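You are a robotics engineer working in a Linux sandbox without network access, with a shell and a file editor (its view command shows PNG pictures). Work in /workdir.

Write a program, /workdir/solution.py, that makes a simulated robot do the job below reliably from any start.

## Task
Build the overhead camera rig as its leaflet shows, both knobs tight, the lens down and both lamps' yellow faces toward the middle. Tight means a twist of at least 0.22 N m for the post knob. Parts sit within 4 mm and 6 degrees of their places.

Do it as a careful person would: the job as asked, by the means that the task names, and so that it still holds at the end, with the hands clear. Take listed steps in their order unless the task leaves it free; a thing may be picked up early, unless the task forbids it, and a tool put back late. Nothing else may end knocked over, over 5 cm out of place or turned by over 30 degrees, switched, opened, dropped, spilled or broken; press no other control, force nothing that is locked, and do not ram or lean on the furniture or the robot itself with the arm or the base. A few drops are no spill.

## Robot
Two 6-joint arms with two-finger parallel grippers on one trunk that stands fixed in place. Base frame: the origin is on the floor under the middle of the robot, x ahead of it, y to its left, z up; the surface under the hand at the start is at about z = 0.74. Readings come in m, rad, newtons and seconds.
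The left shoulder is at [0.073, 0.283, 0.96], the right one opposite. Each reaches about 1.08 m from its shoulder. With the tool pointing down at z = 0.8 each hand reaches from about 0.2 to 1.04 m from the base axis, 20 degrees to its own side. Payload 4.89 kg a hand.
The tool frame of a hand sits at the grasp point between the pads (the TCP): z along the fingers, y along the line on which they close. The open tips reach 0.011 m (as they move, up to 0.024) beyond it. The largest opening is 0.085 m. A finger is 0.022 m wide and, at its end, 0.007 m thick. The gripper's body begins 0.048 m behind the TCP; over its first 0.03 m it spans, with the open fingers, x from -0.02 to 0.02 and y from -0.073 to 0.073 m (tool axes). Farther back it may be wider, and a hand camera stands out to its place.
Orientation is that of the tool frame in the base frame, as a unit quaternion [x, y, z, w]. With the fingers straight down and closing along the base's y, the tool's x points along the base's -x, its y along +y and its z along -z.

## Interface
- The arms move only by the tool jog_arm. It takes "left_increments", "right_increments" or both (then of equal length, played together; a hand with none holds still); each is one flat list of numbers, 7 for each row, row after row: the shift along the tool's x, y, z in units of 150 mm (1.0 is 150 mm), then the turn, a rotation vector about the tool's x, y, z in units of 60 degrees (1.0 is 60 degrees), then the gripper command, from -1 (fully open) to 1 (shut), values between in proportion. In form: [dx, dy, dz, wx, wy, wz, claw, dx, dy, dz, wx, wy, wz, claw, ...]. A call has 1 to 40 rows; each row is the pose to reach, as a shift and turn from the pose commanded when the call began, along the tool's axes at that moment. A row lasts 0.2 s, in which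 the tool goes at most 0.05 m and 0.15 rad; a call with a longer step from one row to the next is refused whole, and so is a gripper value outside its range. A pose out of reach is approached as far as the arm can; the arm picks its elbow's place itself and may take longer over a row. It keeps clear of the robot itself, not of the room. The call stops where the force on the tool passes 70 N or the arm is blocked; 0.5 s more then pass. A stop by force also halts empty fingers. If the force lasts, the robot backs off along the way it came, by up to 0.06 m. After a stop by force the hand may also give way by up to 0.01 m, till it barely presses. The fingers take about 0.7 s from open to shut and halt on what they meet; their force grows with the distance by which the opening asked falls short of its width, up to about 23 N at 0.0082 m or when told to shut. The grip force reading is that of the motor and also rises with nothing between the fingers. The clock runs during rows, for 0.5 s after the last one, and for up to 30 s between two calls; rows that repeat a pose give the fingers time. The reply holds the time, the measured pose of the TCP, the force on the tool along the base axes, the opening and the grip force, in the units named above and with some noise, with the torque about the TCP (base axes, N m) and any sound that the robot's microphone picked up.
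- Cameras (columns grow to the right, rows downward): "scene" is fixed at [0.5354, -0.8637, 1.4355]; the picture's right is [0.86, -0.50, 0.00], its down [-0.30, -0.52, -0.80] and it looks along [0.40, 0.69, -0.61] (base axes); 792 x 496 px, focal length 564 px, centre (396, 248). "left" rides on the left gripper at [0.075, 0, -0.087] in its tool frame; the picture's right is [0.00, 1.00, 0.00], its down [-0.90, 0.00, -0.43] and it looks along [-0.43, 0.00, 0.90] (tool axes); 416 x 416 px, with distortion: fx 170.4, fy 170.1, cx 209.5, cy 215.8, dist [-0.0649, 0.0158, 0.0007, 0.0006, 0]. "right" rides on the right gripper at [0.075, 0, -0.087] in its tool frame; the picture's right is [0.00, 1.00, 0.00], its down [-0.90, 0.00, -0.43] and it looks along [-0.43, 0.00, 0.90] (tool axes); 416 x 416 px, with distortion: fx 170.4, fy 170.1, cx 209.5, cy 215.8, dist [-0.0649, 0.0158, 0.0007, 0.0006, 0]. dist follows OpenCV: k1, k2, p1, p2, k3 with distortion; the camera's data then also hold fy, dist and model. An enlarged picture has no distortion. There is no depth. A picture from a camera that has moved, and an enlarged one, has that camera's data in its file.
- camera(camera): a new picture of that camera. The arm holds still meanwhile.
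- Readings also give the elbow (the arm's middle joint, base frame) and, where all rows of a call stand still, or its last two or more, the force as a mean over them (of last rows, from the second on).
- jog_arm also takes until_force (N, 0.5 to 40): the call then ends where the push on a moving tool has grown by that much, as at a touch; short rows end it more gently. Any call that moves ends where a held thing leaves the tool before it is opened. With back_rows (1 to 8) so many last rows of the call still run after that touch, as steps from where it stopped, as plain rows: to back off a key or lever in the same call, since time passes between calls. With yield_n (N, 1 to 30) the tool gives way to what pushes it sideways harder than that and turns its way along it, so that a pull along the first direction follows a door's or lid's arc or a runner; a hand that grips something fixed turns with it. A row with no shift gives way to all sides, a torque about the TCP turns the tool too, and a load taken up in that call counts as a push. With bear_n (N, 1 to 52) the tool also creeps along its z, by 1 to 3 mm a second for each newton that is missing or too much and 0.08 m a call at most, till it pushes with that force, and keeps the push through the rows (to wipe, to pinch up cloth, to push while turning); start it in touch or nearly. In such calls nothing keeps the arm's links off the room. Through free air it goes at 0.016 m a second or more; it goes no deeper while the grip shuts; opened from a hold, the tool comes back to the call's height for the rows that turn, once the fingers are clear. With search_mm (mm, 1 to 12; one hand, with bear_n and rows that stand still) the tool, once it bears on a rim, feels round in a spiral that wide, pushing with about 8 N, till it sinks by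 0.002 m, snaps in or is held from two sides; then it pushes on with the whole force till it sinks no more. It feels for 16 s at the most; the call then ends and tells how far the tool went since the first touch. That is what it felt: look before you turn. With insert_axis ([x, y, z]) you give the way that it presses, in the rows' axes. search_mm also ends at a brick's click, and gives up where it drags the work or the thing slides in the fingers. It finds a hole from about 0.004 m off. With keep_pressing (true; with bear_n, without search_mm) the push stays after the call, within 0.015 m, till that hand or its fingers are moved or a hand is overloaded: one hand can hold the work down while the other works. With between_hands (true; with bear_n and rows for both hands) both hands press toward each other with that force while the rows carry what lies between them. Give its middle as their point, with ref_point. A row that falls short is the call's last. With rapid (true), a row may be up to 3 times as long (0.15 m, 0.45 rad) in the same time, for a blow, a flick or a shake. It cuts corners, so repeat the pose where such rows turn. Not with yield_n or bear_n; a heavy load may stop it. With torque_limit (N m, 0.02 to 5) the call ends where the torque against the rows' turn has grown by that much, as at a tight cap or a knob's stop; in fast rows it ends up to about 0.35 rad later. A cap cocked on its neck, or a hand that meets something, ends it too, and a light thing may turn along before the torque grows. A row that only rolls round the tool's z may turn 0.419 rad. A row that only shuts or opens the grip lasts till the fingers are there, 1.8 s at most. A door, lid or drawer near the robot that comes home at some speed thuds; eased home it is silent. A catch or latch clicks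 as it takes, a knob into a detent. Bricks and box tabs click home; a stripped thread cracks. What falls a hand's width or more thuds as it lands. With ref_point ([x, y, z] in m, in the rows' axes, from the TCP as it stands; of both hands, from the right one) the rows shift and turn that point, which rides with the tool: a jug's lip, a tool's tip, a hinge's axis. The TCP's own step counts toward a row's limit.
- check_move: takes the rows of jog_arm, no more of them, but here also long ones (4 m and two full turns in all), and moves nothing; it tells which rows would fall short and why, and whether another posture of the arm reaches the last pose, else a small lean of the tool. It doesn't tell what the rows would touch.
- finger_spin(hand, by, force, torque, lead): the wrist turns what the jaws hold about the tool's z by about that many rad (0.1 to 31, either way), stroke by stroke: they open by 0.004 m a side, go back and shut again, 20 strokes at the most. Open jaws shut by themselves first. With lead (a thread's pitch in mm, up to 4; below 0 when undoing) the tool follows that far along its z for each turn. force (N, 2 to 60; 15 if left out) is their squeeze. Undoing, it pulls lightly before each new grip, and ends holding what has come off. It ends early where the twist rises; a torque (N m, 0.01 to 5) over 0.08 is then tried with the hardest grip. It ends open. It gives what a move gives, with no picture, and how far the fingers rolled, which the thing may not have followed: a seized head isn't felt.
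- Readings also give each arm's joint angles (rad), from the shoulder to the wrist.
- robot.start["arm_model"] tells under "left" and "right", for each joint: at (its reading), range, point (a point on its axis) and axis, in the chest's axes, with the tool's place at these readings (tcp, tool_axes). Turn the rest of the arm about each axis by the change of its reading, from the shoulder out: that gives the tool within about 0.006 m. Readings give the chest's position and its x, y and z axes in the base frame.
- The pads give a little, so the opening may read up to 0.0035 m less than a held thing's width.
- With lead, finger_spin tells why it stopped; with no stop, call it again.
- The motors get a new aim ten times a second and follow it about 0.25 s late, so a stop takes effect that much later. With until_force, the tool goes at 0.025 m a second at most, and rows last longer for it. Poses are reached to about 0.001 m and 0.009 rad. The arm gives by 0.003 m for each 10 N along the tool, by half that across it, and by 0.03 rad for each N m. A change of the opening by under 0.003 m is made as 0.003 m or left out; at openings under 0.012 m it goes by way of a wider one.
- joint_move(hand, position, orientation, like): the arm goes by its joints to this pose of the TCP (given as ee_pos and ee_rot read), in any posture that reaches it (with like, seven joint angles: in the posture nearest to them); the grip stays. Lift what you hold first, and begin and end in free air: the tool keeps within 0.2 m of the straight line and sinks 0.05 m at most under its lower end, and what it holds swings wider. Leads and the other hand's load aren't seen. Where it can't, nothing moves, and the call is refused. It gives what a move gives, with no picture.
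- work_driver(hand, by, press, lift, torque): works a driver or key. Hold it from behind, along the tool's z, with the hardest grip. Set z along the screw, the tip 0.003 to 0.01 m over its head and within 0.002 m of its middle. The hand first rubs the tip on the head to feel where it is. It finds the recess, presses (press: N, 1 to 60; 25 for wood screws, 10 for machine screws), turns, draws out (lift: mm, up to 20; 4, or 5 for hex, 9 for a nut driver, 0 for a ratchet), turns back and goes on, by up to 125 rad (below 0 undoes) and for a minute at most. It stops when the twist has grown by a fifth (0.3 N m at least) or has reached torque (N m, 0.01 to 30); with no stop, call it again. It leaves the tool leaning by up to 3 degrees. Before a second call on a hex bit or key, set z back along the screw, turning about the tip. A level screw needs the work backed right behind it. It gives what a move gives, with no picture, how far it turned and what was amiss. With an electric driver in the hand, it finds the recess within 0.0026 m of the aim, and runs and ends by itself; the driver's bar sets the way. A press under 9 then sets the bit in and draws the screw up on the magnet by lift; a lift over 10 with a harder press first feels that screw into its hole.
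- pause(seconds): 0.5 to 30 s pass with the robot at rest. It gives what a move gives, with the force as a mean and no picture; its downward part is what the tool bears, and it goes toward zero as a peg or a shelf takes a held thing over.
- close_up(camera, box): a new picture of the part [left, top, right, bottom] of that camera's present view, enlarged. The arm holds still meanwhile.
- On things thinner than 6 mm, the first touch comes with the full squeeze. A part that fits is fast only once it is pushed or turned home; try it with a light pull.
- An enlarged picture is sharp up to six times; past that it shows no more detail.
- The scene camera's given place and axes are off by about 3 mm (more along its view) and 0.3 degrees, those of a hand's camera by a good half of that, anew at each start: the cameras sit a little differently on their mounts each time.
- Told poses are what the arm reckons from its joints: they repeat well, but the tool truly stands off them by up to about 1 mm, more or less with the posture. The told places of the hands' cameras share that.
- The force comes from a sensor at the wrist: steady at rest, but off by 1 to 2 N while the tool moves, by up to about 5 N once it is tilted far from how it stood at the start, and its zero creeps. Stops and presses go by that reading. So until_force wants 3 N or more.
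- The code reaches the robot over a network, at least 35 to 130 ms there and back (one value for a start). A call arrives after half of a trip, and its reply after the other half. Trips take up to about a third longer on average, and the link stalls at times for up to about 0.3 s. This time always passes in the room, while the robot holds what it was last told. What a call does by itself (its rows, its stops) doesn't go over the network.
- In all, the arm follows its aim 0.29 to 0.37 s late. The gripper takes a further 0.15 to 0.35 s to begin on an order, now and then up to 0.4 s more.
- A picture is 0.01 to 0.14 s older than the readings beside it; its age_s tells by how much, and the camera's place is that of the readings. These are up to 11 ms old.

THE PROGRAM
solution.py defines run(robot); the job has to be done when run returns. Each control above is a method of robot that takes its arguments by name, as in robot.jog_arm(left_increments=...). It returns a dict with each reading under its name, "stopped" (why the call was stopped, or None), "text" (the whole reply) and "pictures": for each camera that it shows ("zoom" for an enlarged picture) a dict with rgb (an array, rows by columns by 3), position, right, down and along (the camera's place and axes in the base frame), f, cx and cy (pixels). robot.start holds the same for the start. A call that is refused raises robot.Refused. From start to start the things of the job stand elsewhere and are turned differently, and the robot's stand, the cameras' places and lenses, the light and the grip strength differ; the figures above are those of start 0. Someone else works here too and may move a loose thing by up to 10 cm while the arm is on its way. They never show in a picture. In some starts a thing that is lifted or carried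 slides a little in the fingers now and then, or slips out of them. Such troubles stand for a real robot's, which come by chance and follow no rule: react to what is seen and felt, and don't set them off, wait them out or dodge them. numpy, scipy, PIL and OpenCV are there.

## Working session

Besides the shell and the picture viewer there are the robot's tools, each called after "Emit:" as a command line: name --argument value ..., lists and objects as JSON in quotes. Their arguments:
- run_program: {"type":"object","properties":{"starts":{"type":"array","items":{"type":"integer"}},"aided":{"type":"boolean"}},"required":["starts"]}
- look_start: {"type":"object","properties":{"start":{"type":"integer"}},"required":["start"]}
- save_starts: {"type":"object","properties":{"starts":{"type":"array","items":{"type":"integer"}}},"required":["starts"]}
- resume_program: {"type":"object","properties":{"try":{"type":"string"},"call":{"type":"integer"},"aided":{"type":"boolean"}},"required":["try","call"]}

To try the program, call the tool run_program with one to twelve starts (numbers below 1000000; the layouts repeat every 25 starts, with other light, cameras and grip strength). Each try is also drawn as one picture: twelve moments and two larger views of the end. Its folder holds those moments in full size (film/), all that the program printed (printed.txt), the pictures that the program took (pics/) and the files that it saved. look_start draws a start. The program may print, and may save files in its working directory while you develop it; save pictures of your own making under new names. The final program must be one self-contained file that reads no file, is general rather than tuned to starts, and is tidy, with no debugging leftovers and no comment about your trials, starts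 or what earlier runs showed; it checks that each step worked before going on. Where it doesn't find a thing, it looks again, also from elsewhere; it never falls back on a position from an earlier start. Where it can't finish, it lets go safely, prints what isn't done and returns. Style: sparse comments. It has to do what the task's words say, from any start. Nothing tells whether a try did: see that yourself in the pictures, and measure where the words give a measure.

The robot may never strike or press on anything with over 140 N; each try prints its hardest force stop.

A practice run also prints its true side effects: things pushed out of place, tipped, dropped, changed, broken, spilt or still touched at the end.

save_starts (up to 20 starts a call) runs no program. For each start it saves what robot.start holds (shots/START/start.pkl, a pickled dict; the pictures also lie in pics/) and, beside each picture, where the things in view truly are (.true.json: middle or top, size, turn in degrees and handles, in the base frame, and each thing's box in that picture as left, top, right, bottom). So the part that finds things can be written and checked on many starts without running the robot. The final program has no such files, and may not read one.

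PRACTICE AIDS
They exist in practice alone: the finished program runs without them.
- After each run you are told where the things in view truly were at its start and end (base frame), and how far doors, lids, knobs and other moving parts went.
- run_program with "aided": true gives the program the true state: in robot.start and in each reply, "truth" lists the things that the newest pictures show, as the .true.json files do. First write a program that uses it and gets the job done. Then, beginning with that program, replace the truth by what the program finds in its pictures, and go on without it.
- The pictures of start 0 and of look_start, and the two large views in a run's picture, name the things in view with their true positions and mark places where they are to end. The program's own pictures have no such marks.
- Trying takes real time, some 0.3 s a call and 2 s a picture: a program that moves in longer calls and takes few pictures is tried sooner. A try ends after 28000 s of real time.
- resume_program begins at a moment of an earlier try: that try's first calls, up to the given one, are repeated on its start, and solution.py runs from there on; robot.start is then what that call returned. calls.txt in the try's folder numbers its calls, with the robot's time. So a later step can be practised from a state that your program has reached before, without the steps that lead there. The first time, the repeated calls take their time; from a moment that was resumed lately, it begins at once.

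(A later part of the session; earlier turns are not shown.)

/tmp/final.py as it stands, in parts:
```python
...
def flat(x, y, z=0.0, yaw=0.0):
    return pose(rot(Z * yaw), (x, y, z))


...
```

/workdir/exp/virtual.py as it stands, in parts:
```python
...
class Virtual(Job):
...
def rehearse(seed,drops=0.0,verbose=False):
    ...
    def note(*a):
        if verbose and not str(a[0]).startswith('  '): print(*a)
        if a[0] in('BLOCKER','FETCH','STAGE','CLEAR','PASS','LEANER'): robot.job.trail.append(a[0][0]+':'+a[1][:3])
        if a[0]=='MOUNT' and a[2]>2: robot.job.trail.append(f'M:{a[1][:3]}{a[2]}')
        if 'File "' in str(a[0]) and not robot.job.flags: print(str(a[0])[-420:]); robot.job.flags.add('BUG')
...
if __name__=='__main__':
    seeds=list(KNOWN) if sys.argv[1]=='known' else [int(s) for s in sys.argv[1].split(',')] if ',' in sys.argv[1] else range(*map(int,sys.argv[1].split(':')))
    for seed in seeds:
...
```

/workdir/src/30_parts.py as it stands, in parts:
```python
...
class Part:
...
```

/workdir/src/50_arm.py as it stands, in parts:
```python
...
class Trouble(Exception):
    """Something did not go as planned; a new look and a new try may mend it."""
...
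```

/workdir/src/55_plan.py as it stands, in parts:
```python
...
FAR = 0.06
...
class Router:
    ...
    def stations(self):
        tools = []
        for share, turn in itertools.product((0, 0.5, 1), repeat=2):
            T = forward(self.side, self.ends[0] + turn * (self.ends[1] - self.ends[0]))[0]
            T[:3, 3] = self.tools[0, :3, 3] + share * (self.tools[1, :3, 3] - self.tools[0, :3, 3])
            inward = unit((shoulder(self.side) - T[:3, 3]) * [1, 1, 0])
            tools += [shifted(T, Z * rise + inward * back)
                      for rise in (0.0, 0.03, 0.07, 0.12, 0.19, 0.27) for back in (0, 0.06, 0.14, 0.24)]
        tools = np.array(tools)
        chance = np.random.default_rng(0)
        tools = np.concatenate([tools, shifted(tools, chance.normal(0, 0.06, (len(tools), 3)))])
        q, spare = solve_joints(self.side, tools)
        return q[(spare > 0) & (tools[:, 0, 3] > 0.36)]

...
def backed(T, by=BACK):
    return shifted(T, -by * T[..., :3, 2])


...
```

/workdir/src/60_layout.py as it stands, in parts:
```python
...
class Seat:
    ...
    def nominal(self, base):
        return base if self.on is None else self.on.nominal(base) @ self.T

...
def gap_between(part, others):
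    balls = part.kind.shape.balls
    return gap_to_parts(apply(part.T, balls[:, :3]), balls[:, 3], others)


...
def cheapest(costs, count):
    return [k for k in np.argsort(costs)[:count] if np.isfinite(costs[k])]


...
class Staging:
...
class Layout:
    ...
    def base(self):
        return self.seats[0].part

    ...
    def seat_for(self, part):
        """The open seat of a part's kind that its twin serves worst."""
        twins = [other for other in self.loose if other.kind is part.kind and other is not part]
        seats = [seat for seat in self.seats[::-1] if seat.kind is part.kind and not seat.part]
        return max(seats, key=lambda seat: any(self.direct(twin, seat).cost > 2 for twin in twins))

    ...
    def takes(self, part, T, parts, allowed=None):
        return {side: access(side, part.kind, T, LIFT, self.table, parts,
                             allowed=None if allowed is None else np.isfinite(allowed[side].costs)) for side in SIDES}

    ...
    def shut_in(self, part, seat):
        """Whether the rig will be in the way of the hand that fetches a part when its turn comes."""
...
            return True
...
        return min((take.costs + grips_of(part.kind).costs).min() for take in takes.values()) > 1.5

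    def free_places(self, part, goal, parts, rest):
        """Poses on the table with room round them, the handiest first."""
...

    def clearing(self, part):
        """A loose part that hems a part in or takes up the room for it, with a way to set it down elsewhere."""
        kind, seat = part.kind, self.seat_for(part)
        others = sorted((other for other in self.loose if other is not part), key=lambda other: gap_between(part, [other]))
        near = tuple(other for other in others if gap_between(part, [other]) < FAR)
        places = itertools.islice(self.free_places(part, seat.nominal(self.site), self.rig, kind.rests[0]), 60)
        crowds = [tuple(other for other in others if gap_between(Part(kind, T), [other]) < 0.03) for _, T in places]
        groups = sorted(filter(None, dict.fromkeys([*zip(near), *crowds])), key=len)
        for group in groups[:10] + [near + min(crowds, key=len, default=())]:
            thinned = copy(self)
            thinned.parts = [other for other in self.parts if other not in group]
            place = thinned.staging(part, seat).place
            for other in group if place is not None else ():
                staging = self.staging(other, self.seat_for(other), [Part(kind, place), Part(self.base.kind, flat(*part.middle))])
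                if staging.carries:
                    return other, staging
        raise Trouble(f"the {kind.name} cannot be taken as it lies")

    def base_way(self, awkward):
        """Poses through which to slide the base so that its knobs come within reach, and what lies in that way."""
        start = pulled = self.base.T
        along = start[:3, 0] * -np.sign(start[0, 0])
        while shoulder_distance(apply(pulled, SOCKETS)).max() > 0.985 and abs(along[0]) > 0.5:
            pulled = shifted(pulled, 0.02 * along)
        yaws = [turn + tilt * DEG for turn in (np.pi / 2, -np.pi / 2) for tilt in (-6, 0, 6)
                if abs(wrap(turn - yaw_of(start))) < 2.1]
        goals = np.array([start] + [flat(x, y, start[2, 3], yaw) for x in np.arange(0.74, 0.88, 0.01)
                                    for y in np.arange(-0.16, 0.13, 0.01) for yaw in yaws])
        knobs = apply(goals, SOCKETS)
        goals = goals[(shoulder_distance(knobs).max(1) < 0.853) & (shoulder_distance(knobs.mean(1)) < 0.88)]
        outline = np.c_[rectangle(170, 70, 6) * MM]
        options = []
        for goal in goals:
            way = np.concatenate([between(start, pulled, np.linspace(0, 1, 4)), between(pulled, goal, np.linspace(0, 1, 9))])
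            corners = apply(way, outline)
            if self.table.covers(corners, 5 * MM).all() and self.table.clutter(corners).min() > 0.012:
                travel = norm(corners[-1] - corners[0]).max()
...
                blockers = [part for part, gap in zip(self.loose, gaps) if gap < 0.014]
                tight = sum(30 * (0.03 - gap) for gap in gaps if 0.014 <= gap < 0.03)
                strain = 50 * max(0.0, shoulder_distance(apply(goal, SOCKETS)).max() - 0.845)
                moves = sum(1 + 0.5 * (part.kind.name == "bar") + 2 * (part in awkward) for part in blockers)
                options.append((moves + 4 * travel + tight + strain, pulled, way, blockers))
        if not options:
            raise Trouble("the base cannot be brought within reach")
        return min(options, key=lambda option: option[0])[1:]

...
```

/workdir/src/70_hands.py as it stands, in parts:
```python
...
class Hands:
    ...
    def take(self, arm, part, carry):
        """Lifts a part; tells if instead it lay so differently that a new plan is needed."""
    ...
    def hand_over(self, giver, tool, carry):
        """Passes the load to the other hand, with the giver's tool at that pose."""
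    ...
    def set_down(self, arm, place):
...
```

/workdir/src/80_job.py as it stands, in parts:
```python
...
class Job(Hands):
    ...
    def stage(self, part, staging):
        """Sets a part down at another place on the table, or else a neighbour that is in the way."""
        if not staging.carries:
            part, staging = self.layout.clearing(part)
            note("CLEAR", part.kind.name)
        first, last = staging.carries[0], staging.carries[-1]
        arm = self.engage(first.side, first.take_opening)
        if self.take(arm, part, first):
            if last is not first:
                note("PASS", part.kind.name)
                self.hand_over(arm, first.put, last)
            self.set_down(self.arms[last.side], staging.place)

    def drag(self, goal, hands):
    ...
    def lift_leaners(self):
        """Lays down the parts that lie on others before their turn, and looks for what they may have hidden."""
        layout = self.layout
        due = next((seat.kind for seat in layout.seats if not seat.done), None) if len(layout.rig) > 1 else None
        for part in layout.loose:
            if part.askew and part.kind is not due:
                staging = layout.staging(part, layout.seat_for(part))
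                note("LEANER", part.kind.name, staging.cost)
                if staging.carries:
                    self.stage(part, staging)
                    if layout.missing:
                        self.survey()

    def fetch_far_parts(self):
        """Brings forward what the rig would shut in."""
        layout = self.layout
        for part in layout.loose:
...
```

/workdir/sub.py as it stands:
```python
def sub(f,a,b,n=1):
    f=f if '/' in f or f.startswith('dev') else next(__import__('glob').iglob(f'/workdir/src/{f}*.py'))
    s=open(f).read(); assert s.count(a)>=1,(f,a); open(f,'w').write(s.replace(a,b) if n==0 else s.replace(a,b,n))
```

View /tmp/o1.png

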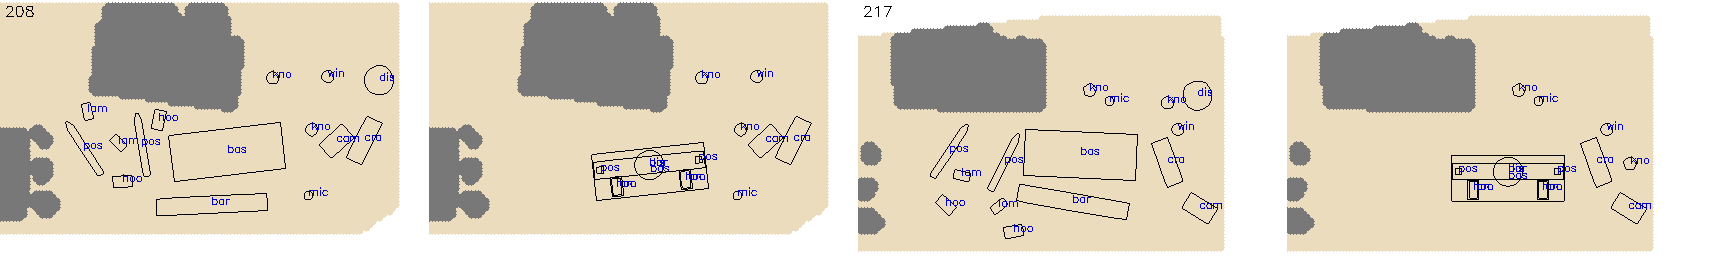

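```bash
cd /workdir && python3 - <<'E'
from sub import sub
old=open('/workdir/src/60_layout.py').read()
a=old.index('    def clearing(self'); b=old.index('    def base_way(self')
sub('60',old[a:b],'''    def hindrances(self, part, seat):
        """Small groups of loose parts that may be what bars the grips on a part, or takes up the room for it."""
        others = [other for other in self.loose if other is not part]
        free, *with_each = (np.concatenate([take.costs for take in self.takes(part, part.T, self.rig + group).values()])
                            for group in [[]] + [[other] for other in others])
        hems = [{other for other, costs in zip(others, with_each) if np.isinf(costs[k])} for k in cheapest(free, 60)]
        hems += [{other for other in others if gap_between(part, [other]) < gap} for gap in (0.01, 0.025, FAR)]
        places = itertools.islice(self.free_places(part, seat.nominal(self.site), self.rig, part.kind.rests[0]), 60)
        crowds = [{other for other in others if gap_between(Part(part.kind, T), [other]) < 0.03} for _, T in places]
        groups = dict.fromkeys(tuple(other for other in others if other in hem | crowd) for hem in hems for crowd in [set(), *crowds])
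        return sorted(filter(None, groups), key=len)[:10] if np.isfinite(free).any() else []

    def clearing(self, part):
        """A loose part that keeps a part from being moved, with a way to set it down elsewhere."""
        seat = self.seat_for(part)
        for group in self.hindrances(part, seat):
            thinned = copy(self)
            thinned.parts = [other for other in self.parts if other not in group]
            place = thinned.staging(part, seat).place
            for other in group if place is not None else ():
                keep_out = [Part(part.kind, place), Part(self.base.kind, flat(*part.middle))]
                staging = self.staging(other, self.seat_for(other), keep_out)
                if staging.carries:
                    return other, staging
        return part, Staging()

''')
sub('80','''            note("CLEAR", part.kind.name)
''','''            note("CLEAR", part.kind.name)
        if not staging.carries:
            raise Trouble(f"the {part.kind.name} cannot be taken as it lies")
''')
sub('80','''        for part in layout.loose:
            seat = layout.seat_for(part)
            if layout.shut_in(part, seat):
                staging = layout.staging(part, seat)
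                note("FETCH", part.kind.name, staging.cost)
                if staging.carries:
                    self.stage(part, staging)
''','''        for part in layout.loose:
            seat = layout.seat_for(part)
            for _ in range(3):
                if not layout.shut_in(part, seat):
                    break
                moved, staging = part, layout.staging(part, seat)
                if not staging.carries:
                    moved, staging = layout.clearing(part)
                note("FETCH", moved.kind.name + "?" * (not staging.carries), staging.cost)
                if not staging.carries or (self.stage(moved, staging) and moved is part):
                    break
''')
sub('80','''        if self.take(arm, part, first):
            if last is not first:
                note("PASS", part.kind.name)
                self.hand_over(arm, first.put, last)
            self.set_down(self.arms[last.side], staging.place)
''','''        if not self.take(arm, part, first):
            return False
        if last is not first:
            note("PASS", part.kind.name)
            self.hand_over(arm, first.put, last)
        self.set_down(self.arms[last.side], staging.place)
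        return True
''')
sub('55','''        tools = np.array(tools)
        chance''','''        tools = np.concatenate([tools, *(backed(self.tools, by) for by in (0.04, 0.08, 0.14))])
        chance''')
s=open('/workdir/exp/virtual.py').read()
s=s.replace("robot.job.trail.append(a[0][0]+':'+a[1][:3])","robot.job.trail.append(a[0][0]+':'+a[1][:3]+'?'*(a[1][-1]=='?'))")
s=s.replace("[int(s) for s in sys.argv[1].split(',')]","[int(s) for s in sys.argv[1].split(',') if s]")
open('/workdir/exp/virtual.py','w').write(s)
E
(timeout 500 python3 exp/virtual.py 208,217 0 ; timeout 400 python3 exp/virtual.py 305, 0.25) > /tmp/v1.txt 2>&1 & timeout 500 python3 exp/virtual.py 304,306,308 0.25 > /tmp/v2.txt 2>&1; wait; cat /tmp/v1.txt /tmp/v2.txt | cut -c1-250 | head -30
```

```text
208 FAIL 31s B:bar F:posx2 F:kno?x2 S:kno C:kno [knob cannot be taken as it lies]
217 FAIL 35s B:bar F:posx2 F:kno? F:kno F:kno? S:kno C:kno [knob cannot be taken as it lies]
305 FAIL 24s B:pos F:cra F:kno D:hoo2 D:hoo1 S:hoo C:hoo [hood cannot be taken as it lies]
304 FAIL 71s F:lam D:lam3 F:kno F:lam P:lam D:lam4 D:lam5 S:lam P:lam [there is no free way]x6
306 ok 56s F:kno D:lam5 S:lam P:lam [there is no free way] D:kno1 S:kno D:kno0 D:cra0 D:cam1 D:mic1 D:win1
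308 FAIL 48s B:bar F:kno D:lam5 S:lam P:lam [there is no free way]x6 reach-28
```

```bash
cd /workdir && wc -l src/* && ls versions exp
```

```text
    94 src/10_geometry.py
   140 src/20_shape.py
   182 src/30_parts.py
   100 src/35_kinematics.py
   196 src/40_fit.py
   287 src/45_detect.py
   174 src/50_arm.py
   269 src/55_plan.py
   341 src/60_layout.py
   346 src/70_hands.py
   319 src/80_job.py
  2448 total
exp:
core0.py
drop.py
e1.py
e2.py
e3.py
e4.py
hook.py
mem.py
offset.py
settle.py
topple.py
virtual.py
vshow.py
wind.py

versions:
src_021
src_026
src_028
src_030
```

```bash
cd /workdir && cat src/55_plan* src/60_layout*
```

```text
# ---------------------------------------------------------------- free ways and grips

FAR = 0.06
BACK = 0.045
SLACKS = (0.024, 0.014, 0.008)


def arm_balls(side, q, balls):
    T, links = forward(side, q)
    return np.concatenate([apply(T, balls[:, :3]), links], axis=-2), np.r_[balls[:, 3], LINK_RADII]


def gap_to_parts(centres, radii, parts):
    points = centres.reshape(-1, 3)
    room = np.broadcast_to(radii + FAR, centres.shape[:-1]).flatten()
    for part in parts:
        shape = part.kind.shape
        near = np.flatnonzero(norm(points - part.middle) < room + norm(shape.bounds[1] - part.kind.middle))
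        room[near] = np.minimum(room[near], shape.distance(apply(inverse(part.T), points[near])))
    return (room.reshape(centres.shape[:-1]) - radii).min(-1)


def gap_to_table(centres, radii, table):
    return (table.distance(centres) - radii).min(-1)


def gap_to_balls(centres, radii, others, other_radii):
    large, other_large = radii > 0.013, other_radii > 0.013
    apart = norm(centres[..., large, None, :] - others[..., None, other_large, :])
    return (apart - radii[large, None] - other_radii[other_large]).min((-1, -2))


class Space:
    """The room round an arm with its load."""

    def __init__(self, arm, table, parts, other):
        self.side, self.balls, self.table, self.parts = arm.side, arm.balls, table, parts
        self.other = arm_balls(other.side, other.joints, other.balls)
        self.load = None if arm.load is None else apply(arm.held, arm.load.kind.middle)[None]
        self.margins = (0.025, 0.01) if arm.load is None else (0.035, 0.022, 0.01, 0.005)

    def gaps(self, q):
        """To the parts, the table and the other arm; and how well an empty hand keeps high, or a load over the table."""
        centres, radii = arm_balls(self.side, q, self.balls)
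        if self.load is None:
            care = (centres[..., 2] - radii).min(-1) - TABLE - 0.075
        else:
            care = 0.4 * self.table.inside(apply(forward(self.side, q)[0], self.load)[..., 0, :]) - 0.005
        return np.stack([gap_to_parts(centres, radii, self.parts), gap_to_table(centres, radii, self.table),
                         gap_to_balls(centres, radii, *self.other) - 0.02, care], axis=-1)

    def allows(self, tools, margin):
        q, spare = solve_joints(self.side, tools)
        return (spare > 0) & (self.gaps(q)[..., :3].min(-1) > margin)


class Router:
    """A way through free air, in straight stretches of the joints."""

    def __init__(self, space, start, goal):
        self.side, self.balls, self.gaps, self.margins = space.side, space.balls, space.gaps, space.margins
        self.slopes = np.array([0.15, 0.15, 0.15, 0.4 if space.load is None else 0.05])
        self.tools = np.array([start, goal])
        self.ends, spare = solve_joints(self.side, self.tools)
        self.end_gaps = self.gaps(self.ends)
        if spare[1] < -6 * MM or self.end_gaps[1, :3].min() < -MM:
            raise Trouble("the hand has no room where it is to go")

    def clear(self, q, margin):
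        away = norm(forward(self.side, q)[0][:, None, :3, 3] - self.tools[:, :3, 3])
        needed = (self.end_gaps - 1.5 * MM + away[..., None] * self.slopes).min(1)
        return np.all(self.gaps(q) >= np.minimum(needed, margin), axis=-1)

    def stretch(self, a, b, step):
        centres = arm_balls(self.side, np.linspace(a, b, 5), self.balls)[0]
        return np.linspace(a, b, int(norm(np.diff(centres, axis=0)).max(1).sum() / step) + 2)

    def stations(self):
        tools = []
        for share, turn in itertools.product((0, 0.5, 1), repeat=2):
            T = forward(self.side, self.ends[0] + turn * (self.ends[1] - self.ends[0]))[0]
            T[:3, 3] = self.tools[0, :3, 3] + share * (self.tools[1, :3, 3] - self.tools[0, :3, 3])
            inward = unit((shoulder(self.side) - T[:3, 3]) * [1, 1, 0])
            tools += [shifted(T, Z * rise + inward * back)
                      for rise in (0.0, 0.03, 0.07, 0.12, 0.19, 0.27) for back in (0, 0.06, 0.14, 0.24)]
        tools = np.concatenate([tools, *(backed(self.tools, by) for by in (0.04, 0.08, 0.14))])
        chance = np.random.default_rng(0)
        tools = np.concatenate([tools, shifted(tools, chance.normal(0, 0.06, (len(tools), 3)))])
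        q, spare = solve_joints(self.side, tools)
        return q[(spare > 0) & (tools[:, 0, 3] > 0.36)]

    def corners(self, margin):
        if self.clear(self.stretch(*self.ends, 0.008), margin).all():
            return self.ends
        stations = self.stations()
        nodes = np.vstack([self.ends, stations[self.clear(stations, margin)]])
        places = np.c_[forward(self.side, nodes)[0][:, :3, 3], 0.1 * nodes[:, 3:]]
        lengths = norm(places[:, None] - places) + 0.05
        checked = set()
        for _ in range(400):
            before = dijkstra(lengths, indices=1, return_predecessors=True)[1]
            if before[0] < 0:
                break
            way = [0]
            while way[-1] != 1:
                way.append(before[way[-1]])
            for i, j in zip(way, way[1:]):
                if (i, j) not in checked and not self.clear(self.stretch(nodes[i], nodes[j], 0.012), margin).all():
                    near = np.outer(*(np.exp(-norm(places - places[k]) / 0.07) for k in (i, j)))
                    lengths += 0.25 * (near + near.T) * (lengths > 0)
                    lengths[i, j] = lengths[j, i] = 0
                    break
                checked.add((i, j))
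            else:
                return nodes[way]
        return None

    def rows(self):
        """Tool poses for the way, closer together where it is narrow."""
        corners = next((way for way in map(self.corners, self.margins) if way is not None), None)
        if corners is None:
            note("NOWAY", self.side, self.tools[:, :3, 3], self.ends, self.end_gaps * 1000)
            raise Trouble("there is no free way")
        rows = []
        for a, b in zip(corners, corners[1:]):
            q = self.stretch(a, b, 0.003)
            tools = forward(self.side, q)[0]
            moves = untwist(inverse(tools[:-1]) @ tools[1:])
            room = ndimage.minimum_filter1d(self.gaps(q)[1:, :3].min(1), 11)
            pace = np.clip(0.008 + 0.6 * room, 0.008, 0.042)
            time = np.cumsum(np.maximum(norm(moves[:, :3]) / pace, norm(moves[:, 3:]) / (pace * 3)) + 1e-9)
            at = np.interp(np.linspace(0, time[-1], int(time[-1]) + 2)[1:], np.r_[0, time], np.linspace(0, 1, len(q)))
            rows += [*forward(self.side, a + at[:, None] * (b - a))[0], tools[-1], tools[-1]]
        return rows


@dataclass
class Grips:
    poses: np.ndarray
    widths: np.ndarray
    costs: np.ndarray


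def make_grips(shape, pinches):
    found = []
    for pinch in pinches:
        axis = np.array(pinch.axis, float)
        down = unit(axis * axis[2] - Z) if abs(axis[2]) < 0.9 else X
        balls = hand_balls(round(pinch.width))
        body, tips = balls[balls[:, 3] > 0.01], balls[balls[:, 3] < 0.005, :3] * [1, 0, 1]
        for flip, angle, reach in itertools.product((1, -1), pinch.angles, pinch.reaches):
            z = rot(axis * angle * DEG) @ down
            G = pose(np.stack([np.cross(flip * axis, z), flip * axis, z], axis=1),
                     np.array(pinch.point) * MM - z * (tip(pinch.width * MM) - reach * MM))
            bite = -shape.distance(apply(G, tips)).min() / MM
            if bite > 0.9 and (shape.distance(apply(G, body[:, :3])) - body[:, 3]).min() > 2 * MM:
                found.append((G, pinch.width * MM, pinch.cost + 0.03 * (pinch.reaches[0] - reach) + 0.15 * max(0, 2.5 - bite)))
    return Grips(*map(np.array, zip(*found)))


@lru_cache
def grips_of(kind):
    return make_grips(kind.shape, kind.pinches)


def backed(T, by=BACK):
    return shifted(T, -by * T[..., :3, 2])


@dataclass
class Access:
    """For each grip on a part at some place: the cost of having the tool there, its pose and its opening."""
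    costs: np.ndarray
    tools: np.ndarray
    openings: np.ndarray


def tool_access(side, tools, widths, rise, table, parts, supports=(), lenience=0.0):
    """Costs and openings for tool poses that are come to along the fingers and left upward, or the reverse."""
    stops = np.stack([tools, backed(tools, BACK / 2), backed(tools), shifted(tools, Z * rise / 2), shifted(tools, Z * rise)], 1)
    q, spare = solve_joints(side, stops)
    spare[:, 1:3] += [2 * MM, 4 * MM]
    costs, openings = np.full(len(tools), np.inf), np.zeros(len(tools))
    others = [part for part in parts if part not in supports]
    possible = (spare.min(1) > -3 * lenience) & (tools[:, 2, 2] < 0.1) & (np.ptp(q[..., 5], axis=1) < 1)
    possible &= tools[:, 2] @ [0.075, 0, -0.087, 1] > TABLE + 0.02
    for width in np.unique(widths):
        chosen = np.flatnonzero(possible & (widths == width))
        shut = arm_balls(side, q[chosen], hand_balls(round(width / MM)))
        low = np.minimum(gap_to_table(*shut, table), gap_to_parts(*shut, supports)).min(1, initial=1)
        body = (shut[0][..., shut[1] > 0.01, :], shut[1][shut[1] > 0.01])
        narrow = np.minimum(gap_to_parts(*shut, others), gap_to_table(*body, table) - 4 * MM).min(1, initial=1)
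        keep = np.minimum(low - 1.4 * MM, narrow - 2.5 * MM) > -lenience
        chosen, narrow = chosen[keep], narrow[keep]
        for slack in SLACKS:
            opening = min(OPEN, width + slack)
            wide = arm_balls(side, q[chosen, :3], hand_balls(round(opening / MM)))
            low = np.minimum(gap_to_table(*wide, table), gap_to_parts(*wide, supports)).min(1, initial=1)
            room = np.minimum(narrow, gap_to_parts(*wide, others).min(1, initial=1))
            cost = 80 * (np.maximum(0.012 - room, 0) + 0.4 * (SLACKS[0] - slack)) ** 1.2
            cost = np.where(np.minimum(low - 1.4 * MM, room - 2.5 * MM) > -lenience, cost, np.inf)
            better = cost < costs[chosen]
            costs[chosen[better]], openings[chosen[better]] = cost[better], opening
    lean = np.arccos(np.clip(-tools[:, 2, 2], -1, 1))
    strain = 15 * np.maximum(0.02 - spare.min(1), 0) + 0.04 * np.abs(q[:, 0, 5]) + 0.3 * q[:, 0, 4] ** 2
    return costs + 0.5 * lean ** 2 + strain, openings


def access(side, kind, T, rise, table, parts, supports=(), allowed=None):
    grips = grips_of(kind)
    chosen = np.arange(len(grips.costs)) if allowed is None else np.flatnonzero(allowed)
    tools = T @ kind.symmetries[:, None] @ grips.poses[chosen]
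    costs, openings = (values.reshape(tools.shape[:2]) for values in tool_access(
        side, tools.reshape(-1, 4, 4), np.tile(grips.widths[chosen], kind.turns), rise, table, parts, supports))
    best = costs.argmin(0), np.arange(len(chosen))
    out = Access(np.full(len(grips.costs), np.inf), np.zeros_like(grips.poses), np.zeros(len(grips.costs)))
    out.costs[chosen], out.tools[chosen], out.openings[chosen] = costs[best], tools[best], openings[best]
    return out


@dataclass
class Carry:
    """One arm takes a part with the tool at one pose and lets go of it at another."""
    cost: float
    side: int
    width: float
    take: np.ndarray
    take_opening: float
    put: np.ndarray


def best_carry(side, kind, take, put):
    grips = grips_of(kind)
    costs = grips.costs + take.costs + put.costs
    k = costs.argmin()
    return Carry(costs[k], side, grips.widths[k], take.tools[k], take.openings[k], put.tools[k])


def hands_pass(A, width_a, B, width_b):
    """Whether each of two hands can come to its grip on a part, and leave it, while the other one holds on."""
    for moving, width, still, other in ((A, width_a, B, width_b), (B, width_b, A, width_a)):
        one, two = hand_balls(round((width + SLACKS[1]) / MM)), hand_balls(round(other / MM))
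        centres = apply(np.array([backed(moving, by) for by in (0, BACK / 3, BACK)]), one[:, :3])
        gaps = norm(centres[:, :, None] - apply(still, two[:, :3])) - one[:, 3, None] - two[:, 3]
        if gaps.min() < 6 * MM or gaps[:, one[:, 3] > 0.013][..., two[:, 3] > 0.013].min() < 0.025:
            return False
    return True


def meeting(kind, grips, table, parts):
    """A pose for a part, low over the table, at which each side's hand can have its grip on it."""
    chance = np.random.default_rng(0)
    poses = np.tile(np.eye(4), (20000, 1, 1))
    poses[:, :3, :3] = Rotation.from_quat(chance.normal(size=(len(poses), 4))).as_matrix()
    middles = chance.uniform((table.front + 0.06, -0.4, 0.86), (table.front + 0.2, 0.3, 1.12), (len(poses), 3))
    poses[:, :3, 3] = middles - poses[:, :3, :3] @ kind.middle
    joints = {side: solve_joints(side, np.stack([poses @ grip, backed(poses @ grip, 0.08)], 1)) for side, grip in grips.items()}
    costs = 4 * middles[:, 2] + 8 * np.maximum(0.14 - table.inside(middles), 0)
    for q, spare in joints.values():
        costs += np.where(spare.min(1) > 0.02, 0.5 * q[:, 0, 4] ** 2 + 0.05 * np.abs(q[:, 0, 5]), np.inf)
    best = np.argsort(costs)[:min(300, np.isfinite(costs).sum())]
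    arms = [arm_balls(side, q[best], hand_balls(60)) for side, (q, _) in joints.items()]
    bodies = arms + [(apply(poses[best], kind.shape.balls[:, :3])[:, None], kind.shape.balls[:, 3])]
    room = np.min([np.minimum(gap_to_parts(*body, parts), gap_to_table(*body, table)).min(1, initial=1) for body in bodies], axis=0)
    links = [(centres[..., -len(LINK_RADII):, :], LINK_RADII) for centres, _ in arms]
    room = np.minimum(room, np.minimum(gap_to_balls(*links[0], *arms[1]), gap_to_balls(*links[1], *arms[0])).min(1, initial=1) - 0.01)
    return poses[best[np.argmax(room > 0.03)]] if np.any(room > 0.03) else None


# ---------------------------------------------------------------- the leaflet, and where things are to go

LIFT = 0.03
HOVER = 0.014
SAG = 4 * MM


@dataclass(eq=False)
class Seat:
    kind: Kind
    on: "Seat"
    T: np.ndarray
    part: Part = None
    studs: tuple = ()
    tight: bool = False

    @property
    def done(self):
        return self.part is not None and (self.tight or self.kind.name != "knob")

    def nominal(self, base):
        return base if self.on is None else self.on.nominal(base) @ self.T

    @property
    def rise(self):
        return self.kind.depth * MM + HOVER


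def leaflet():
    """The seats in the order of the steps. On the base, x points to the right and y to the back."""
    def seat(name, on, x, y, z, yaw=0):
        seats.append(Seat(KINDS[name], on, flat(x * MM, y * MM, z * MM, yaw * DEG)))
        return seats[-1]

    seats = []
    base = seat("base", None, 0, 0, 0)
    seat("dish", base, 0, 20, 12)
    lamps = [seat("lamp", base, side * 105, -35, 12, -side * 90) for side in (-1, 1)]
    for lamp in lamps:
        seat("hood", lamp, 0, 0, 52)
    posts = [seat("post", base, side * 150, 20, 12) for side in (-1, 1)]
    bar = seat("bar", base, 0, 20, 182)
    bar.studs = posts
    for post in posts:
        seat("knob", post, 0, 0, 180)
    seat("camera", seat("cradle", bar, 0, 0, 10), 0, 0, -14)
    seat("windscreen", seat("microphone", bar, 100, 0, 10), 0, 0, 40)
< truncated lines 319-378 >
....part]

    @property
    def loose(self):
        return [part for part in self.parts if part not in self.rig]

    @property
    def missing(self):
        return [kind for kind in KINDS.values() for _ in range(kind.count - sum(p.kind is kind for p in self.parts))]

    def seat_for(self, part):
        """The open seat of a part's kind that its twin serves worst."""
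        twins = [other for other in self.loose if other.kind is part.kind and other is not part]
        seats = [seat for seat in self.seats[::-1] if seat.kind is part.kind and not seat.part]
        return max(seats, key=lambda seat: any(self.direct(twin, seat).cost > 2 for twin in twins))

    def besides(self, part):
        return [other for other in self.parts if other is not part]

    def forget(self, part):
        self.parts = self.besides(part)
        self.traces[part.kind] = part.middle

    def move(self, part, T):
        """Gives a part a new pose, and with it all that is mounted on it."""
        for seat in self.seats:
            if seat.part and seat.on and seat.on.part is part:
                self.move(seat.part, T @ inverse(part.T) @ seat.part.T)
        part.T = trued(T)

    def at_step(self, seat, part):
        """The rig and the other loose parts as they will stand when it is this seat's turn."""
        earlier = self.seats[:self.seats.index(seat)]
        gone = [kind for kind in KINDS.values() if all(s in earlier for s in self.seats if s.kind is kind)]
        rig = [Part(s.kind, s.nominal(self.site)) for s in earlier]
        return rig, [other for other in self.loose if other is not part and other.kind not in gone]

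    def takes(self, part, T, parts, allowed=None):
        return {side: access(side, part.kind, T, LIFT, self.table, parts,
                             allowed=None if allowed is None else np.isfinite(allowed[side].costs)) for side in SIDES}

    def puts(self, seat, rig, loose):
        supports = [part for part in rig if part.kind is seat.on.kind]
        allowed = is_upright(grips_of(seat.kind).poses) if seat.kind.name == "knob" else None
        return {side: access(side, seat.kind, seat.nominal(self.site), seat.rise, self.table, rig + loose, supports, allowed)
                for side in SIDES}

    @staticmethod
    def carry(kind, takes, puts):
        return min((best_carry(side, kind, takes[side], puts[side]) for side in SIDES), key=lambda carry: carry.cost)

    def direct(self, part, seat):
        rig, loose = self.at_step(seat, part)
        puts = self.puts(seat, rig, loose)
        return self.carry(part.kind, self.takes(part, part.T, rig + loose, puts), puts)

    def order_twins(self):
        """Of two like seats, the one farther from the parts comes first, so that the other is not in the way."""
        def rank(seat):
            places = [part.middle for part in self.parts if part.kind is seat.kind]
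            return list(KINDS).index(seat.kind.name), -norm(seat.nominal(self.base.T)[:3, 3] - np.mean(places, axis=0))
        self.seats = sorted(self.seats, key=rank)

    def pairing(self, kind):
        """The open seats of a kind, each with the loose part that suits it best and the direct carry."""
        seats = [seat for seat in self.seats if seat.kind is kind and not seat.part]
        parts = [part for part in self.loose if part.kind is kind]
        carries = {(seat, part): self.direct(part, seat) for seat in seats for part in parts}
        order = min(itertools.permutations(parts), key=lambda order: sum(
            min(carries[pair].cost, 4) * weight for pair, weight in zip(zip(seats, order), (1.05, 1))))
        return [(seat, part, carries[seat, part]) for seat, part in zip(seats, order)]

    def shut_in(self, part, seat):
        """Whether the rig will be in the way of the hand that fetches a part when its turn comes."""
        if part.middle[0] > self.base.middle[0] and self.direct(part, seat).cost > 2:
            return True
        takes = self.takes(part, part.T, sum(self.at_step(seat, part), []))
        return min((take.costs + grips_of(part.kind).costs).min() for take in takes.values()) > 1.5

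    def free_places(self, part, goal, parts, rest):
        """Poses on the table with room round them, the handiest first."""
        kind, parts = part.kind, parts + [Part(self.base.kind, T) for T in self.lane[::2]]
        spots = np.array(list(itertools.product(np.arange(0.63, 1.0, 0.015), np.arange(-0.62, 0.5, 0.02))))
        turns = kind.turns if abs(rot(rest)[2, 2]) > 0.9 else 1
        yaws = [0.0] if turns > 4 else np.arange(0, 2 * np.pi / turns, np.pi / 6)
        turned = twist(np.outer(yaws, [0, 0, 0, 0, 0, 1])) @ kind.resting(rest)
        places = shifted(np.tile(turned, (len(spots), 1, 1)), np.repeat(np.c_[spots, np.full(len(spots), TABLE)], len(yaws), 0))
        balls = kind.shape.balls[::1 + len(kind.shape.balls) // 50]
        centres = apply(places, np.vstack([balls[:, :3], kind.shape.corners[:4]]))
        radii = np.r_[balls[:, 3], np.zeros(4)]
        middles = apply(places, kind.middle[None])[:, 0]
        keep = self.table.covers(centres, 8 * MM).all(1) & (shoulder_distance(middles) < 0.9)
        places, centres, middles = places[keep], centres[keep], middles[keep]
        room = np.minimum(gap_to_parts(centres, radii, parts), self.table.clutter(centres).min(1) - 0.02)
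        costs = 25 * np.maximum(0.05 - room, 0) + 0.7 * norm(middles - part.middle) + 0.7 * norm(middles - goal[:3, 3])
        costs += 5 * np.maximum(0.67 - middles[:, 0], 0) + 5 * np.maximum(shoulder_distance(middles) - 0.8, 0)
        costs[room < 0.014] = np.inf
        while len(costs) and np.isfinite(costs.min()):
            k = costs.argmin()
            there = Part(kind, places[k])
            if gap_between(there, parts) < 0.014 or (len(self.lane) and gap_to_lane(there, self.lane) < 0.018):
                costs[k] = np.inf
                continue
            yield costs[k], places[k]
            alike = np.sum(places[:, :3, :3] * places[k, :3, :3], axis=(1, 2)) > 2.9
            costs[(norm(middles - middles[k]) < 0.05) & alike] = np.inf
            costs += 0.15 * alike + 0.15 * (norm(middles - middles[k]) < 0.05)

    def staging(self, part, seat, keep_out=()):
        """The cheapest way to set a part down out of the way, lying so that it can later go to its seat."""
        rig, loose = self.at_step(seat, part)
        kind, now = part.kind, self.besides(part)
        takes, puts = self.takes(part, part.T, now), self.puts(seat, rig, loose)
        best = Staging()
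        if not any(np.isfinite(take.costs).any() for take in takes.values()):
            return best
        rests = [(rest, 1) for rest in kind.rests[:kind.rest_of(part.T) + 1]]
        for rest, hands in rests[:1] + [(kind.rests[0], 2)] * (len(rests) > 1) + rests[1:]:
            usual = rest is kind.rests[0]
            places = self.free_places(part, seat.nominal(self.site), [*now, *keep_out], rest)
            for tried, (cost, place) in enumerate(itertools.islice(places, 8 if hands == 2 else 60 if usual else 24)):
                if best.cost < hands ** 2 + 0.15 * tried:
                    break
                lands = self.takes(part, shifted(place, Z * SAG * (not usual)), now, takes if hands == 1 else None)
                carries = [self.carry(kind, takes, lands)] if hands == 1 else self.handover(part, takes, lands)
                cost += sum(carry.cost for carry in carries) if carries else np.inf
                if cost < best.cost:
                    later = self.carry(kind, self.takes(part, place, rig + loose, puts), puts).cost
                    best = min(best, Staging(cost + (later if usual else min(later, 4)), carries, place), key=lambda way: way.cost)
            if best.carries:
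                break
        return best

    def handover(self, part, takes, lands):
        """Two carries that turn a part over: one hand lifts it, and the other takes it from that in the air."""
        grips, back = grips_of(part.kind), inverse(part.T)
        pairs = []
        for side in SIDES:
            first, second = grips.costs + takes[side].costs, grips.costs + lands[-side].costs
            for i, j, turn in itertools.product(cheapest(first, 14), cheapest(second, 24), part.kind.symmetries[:6]):
                pairs.append((first[i] + second[j], side, i, j, back @ takes[side].tools[i], turn @ grips.poses[j]))
        fitting = (pair for pair in sorted(pairs, key=lambda pair: pair[0])
                   if hands_pass(pair[4], grips.widths[pair[2]], pair[5], grips.widths[pair[3]]))
        for cost, side, i, j, given, taken in itertools.islice(fitting, 8):
            T = meeting(part.kind, {side: given, -side: taken}, self.table, self.besides(part))
            if T is not None:
                return [Carry(cost, side, grips.widths[i], takes[side].tools[i], takes[side].openings[i], T @ given),
                        Carry(1.0, -side, grips.widths[j], T @ taken, grips.widths[j] + SLACKS[1], lands[-side].tools[j])]
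        return []

    def hindrances(self, part, seat):
        """Small groups of loose parts that may be what bars the grips on a part, or takes up the room for it."""
        others = [other for other in self.loose if other is not part]
        free, *with_each = (np.concatenate([take.costs for take in self.takes(part, part.T, self.rig + group).values()])
                            for group in [[]] + [[other] for other in others])
        hems = [{other for other, costs in zip(others, with_each) if np.isinf(costs[k])} for k in cheapest(free, 60)]
        hems += [{other for other in others if gap_between(part, [other]) < gap} for gap in (0.01, 0.025, FAR)]
        places = itertools.islice(self.free_places(part, seat.nominal(self.site), self.rig, part.kind.rests[0]), 60)
        crowds = [{other for other in others if gap_between(Part(part.kind, T), [other]) < 0.03} for _, T in places]
        groups = dict.fromkeys(tuple(other for other in others if other in hem | crowd) for hem in hems for crowd in [set(), *crowds])
        return sorted(filter(None, groups), key=len)[:10] if np.isfinite(free).any() else []

    def clearing(self, part):
        """A loose part that keeps a part from being moved, with a way to set it down elsewhere."""
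        seat = self.seat_for(part)
        for group in self.hindrances(part, seat):
            thinned = copy(self)
            thinned.parts = [other for other in self.parts if other not in group]
            place = thinned.staging(part, seat).place
            for other in group if place is not None else ():
                keep_out = [Part(part.kind, place), Part(self.base.kind, flat(*part.middle))]
                staging = self.staging(other, self.seat_for(other), keep_out)
                if staging.carries:
                    return other, staging
        return part, Staging()

    def base_way(self, awkward):
        """Poses through which to slide the base so that its knobs come within reach, and what lies in that way."""
        start = pulled = self.base.T
        along = start[:3, 0] * -np.sign(start[0, 0])
        while shoulder_distance(apply(pulled, SOCKETS)).max() > 0.985 and abs(along[0]) > 0.5:
            pulled = shifted(pulled, 0.02 * along)
        yaws = [turn + tilt * DEG for turn in (np.pi / 2, -np.pi / 2) for tilt in (-6, 0, 6)
                if abs(wrap(turn - yaw_of(start))) < 2.1]
        goals = np.array([start] + [flat(x, y, start[2, 3], yaw) for x in np.arange(0.74, 0.88, 0.01)
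                                    for y in np.arange(-0.16, 0.13, 0.01) for yaw in yaws])
        knobs = apply(goals, SOCKETS)
        goals = goals[(shoulder_distance(knobs).max(1) < 0.853) & (shoulder_distance(knobs.mean(1)) < 0.88)]
        outline = np.c_[rectangle(170, 70, 6) * MM]
        options = []
        for goal in goals:
            way = np.concatenate([between(start, pulled, np.linspace(0, 1, 4)), between(pulled, goal, np.linspace(0, 1, 9))])
            corners = apply(way, outline)
            if self.table.covers(corners, 5 * MM).all() and self.table.clutter(corners).min() > 0.012:
                travel = norm(corners[-1] - corners[0]).max()
                gaps = [gap_to_lane(part, way) for part in self.loose] if travel > MM else []
                blockers = [part for part, gap in zip(self.loose, gaps) if gap < 0.014]
                tight = sum(30 * (0.03 - gap) for gap in gaps if 0.014 <= gap < 0.03)
                strain = 50 * max(0.0, shoulder_distance(apply(goal, SOCKETS)).max() - 0.845)
                moves = sum(1 + 0.5 * (part.kind.name == "bar") + 2 * (part in awkward) for part in blockers)
                options.append((moves + 4 * travel + tight + strain, pulled, way, blockers))
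        if not options:
            raise Trouble("the base cannot be brought within reach")
        return min(options, key=lambda option: option[0])[1:]

    def socket_grips(self, side, socket, way):
        """Tool poses along the way, and what each grip costs up to each of its poses."""
        grips = make_grips(self.base.kind.shape, [Pinch(SOCKETS[socket] / MM, axis, 30.8, (9, 5)) for axis in (X, Y)])
        tools = way[:, None] @ grips.poses
        costs, openings = (values.reshape(tools.shape[:2]) for values in tool_access(
            side, tools.reshape(-1, 4, 4), np.tile(grips.widths, len(way)), 0.0, self.table, self.besides(self.base)))
        roll = solve_joints(side, tools)[0][..., 5]
        costs[1:][np.abs(np.diff(roll, axis=0)) > 1] = np.inf
        return tools, np.maximum.accumulate(costs + grips.costs, axis=0), openings

    def drag(self, goal, hands):
        """For the longest stretch toward the goal that one hold allows: each side's tool poses and openings."""
        way = between(self.base.T, goal, np.linspace(0, 1, 7))
        grips = {key: self.socket_grips(*key, way) for key in itertools.product(SIDES, (0, 1))}
        teams = [((1, 0), (-1, 1)), ((1, 1), (-1, 0))] if hands == 2 else [(key,) for key in grips]
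        for last in range(len(way) - 1, 0, -1):
            options = []
            for team in teams:
                for choice in itertools.product(*[cheapest(grips[key][1][last], 8) for key in team]):
                    cost = sum(grips[key][1][last, k] for key, k in zip(team, choice))
                    options.append((cost, {key[0]: (grips[key][0][:last + 1, k], grips[key][2][:last + 1, k])
                                           for key, k in zip(team, choice)}))
            for cost, holds in sorted(options, key=lambda option: option[0]):
                bodies = [arm_balls(side, solve_joints(side, np.concatenate([tools, backed(tools)]))[0], hand_balls(60))
                          for side, (tools, _) in holds.items()]
                if hands == 1 or gap_to_balls(*bodies[0], *bodies[1]).min() > 0.03:
                    return way[:last + 1], holds
        raise Trouble("the base cannot be taken by its sockets")
```

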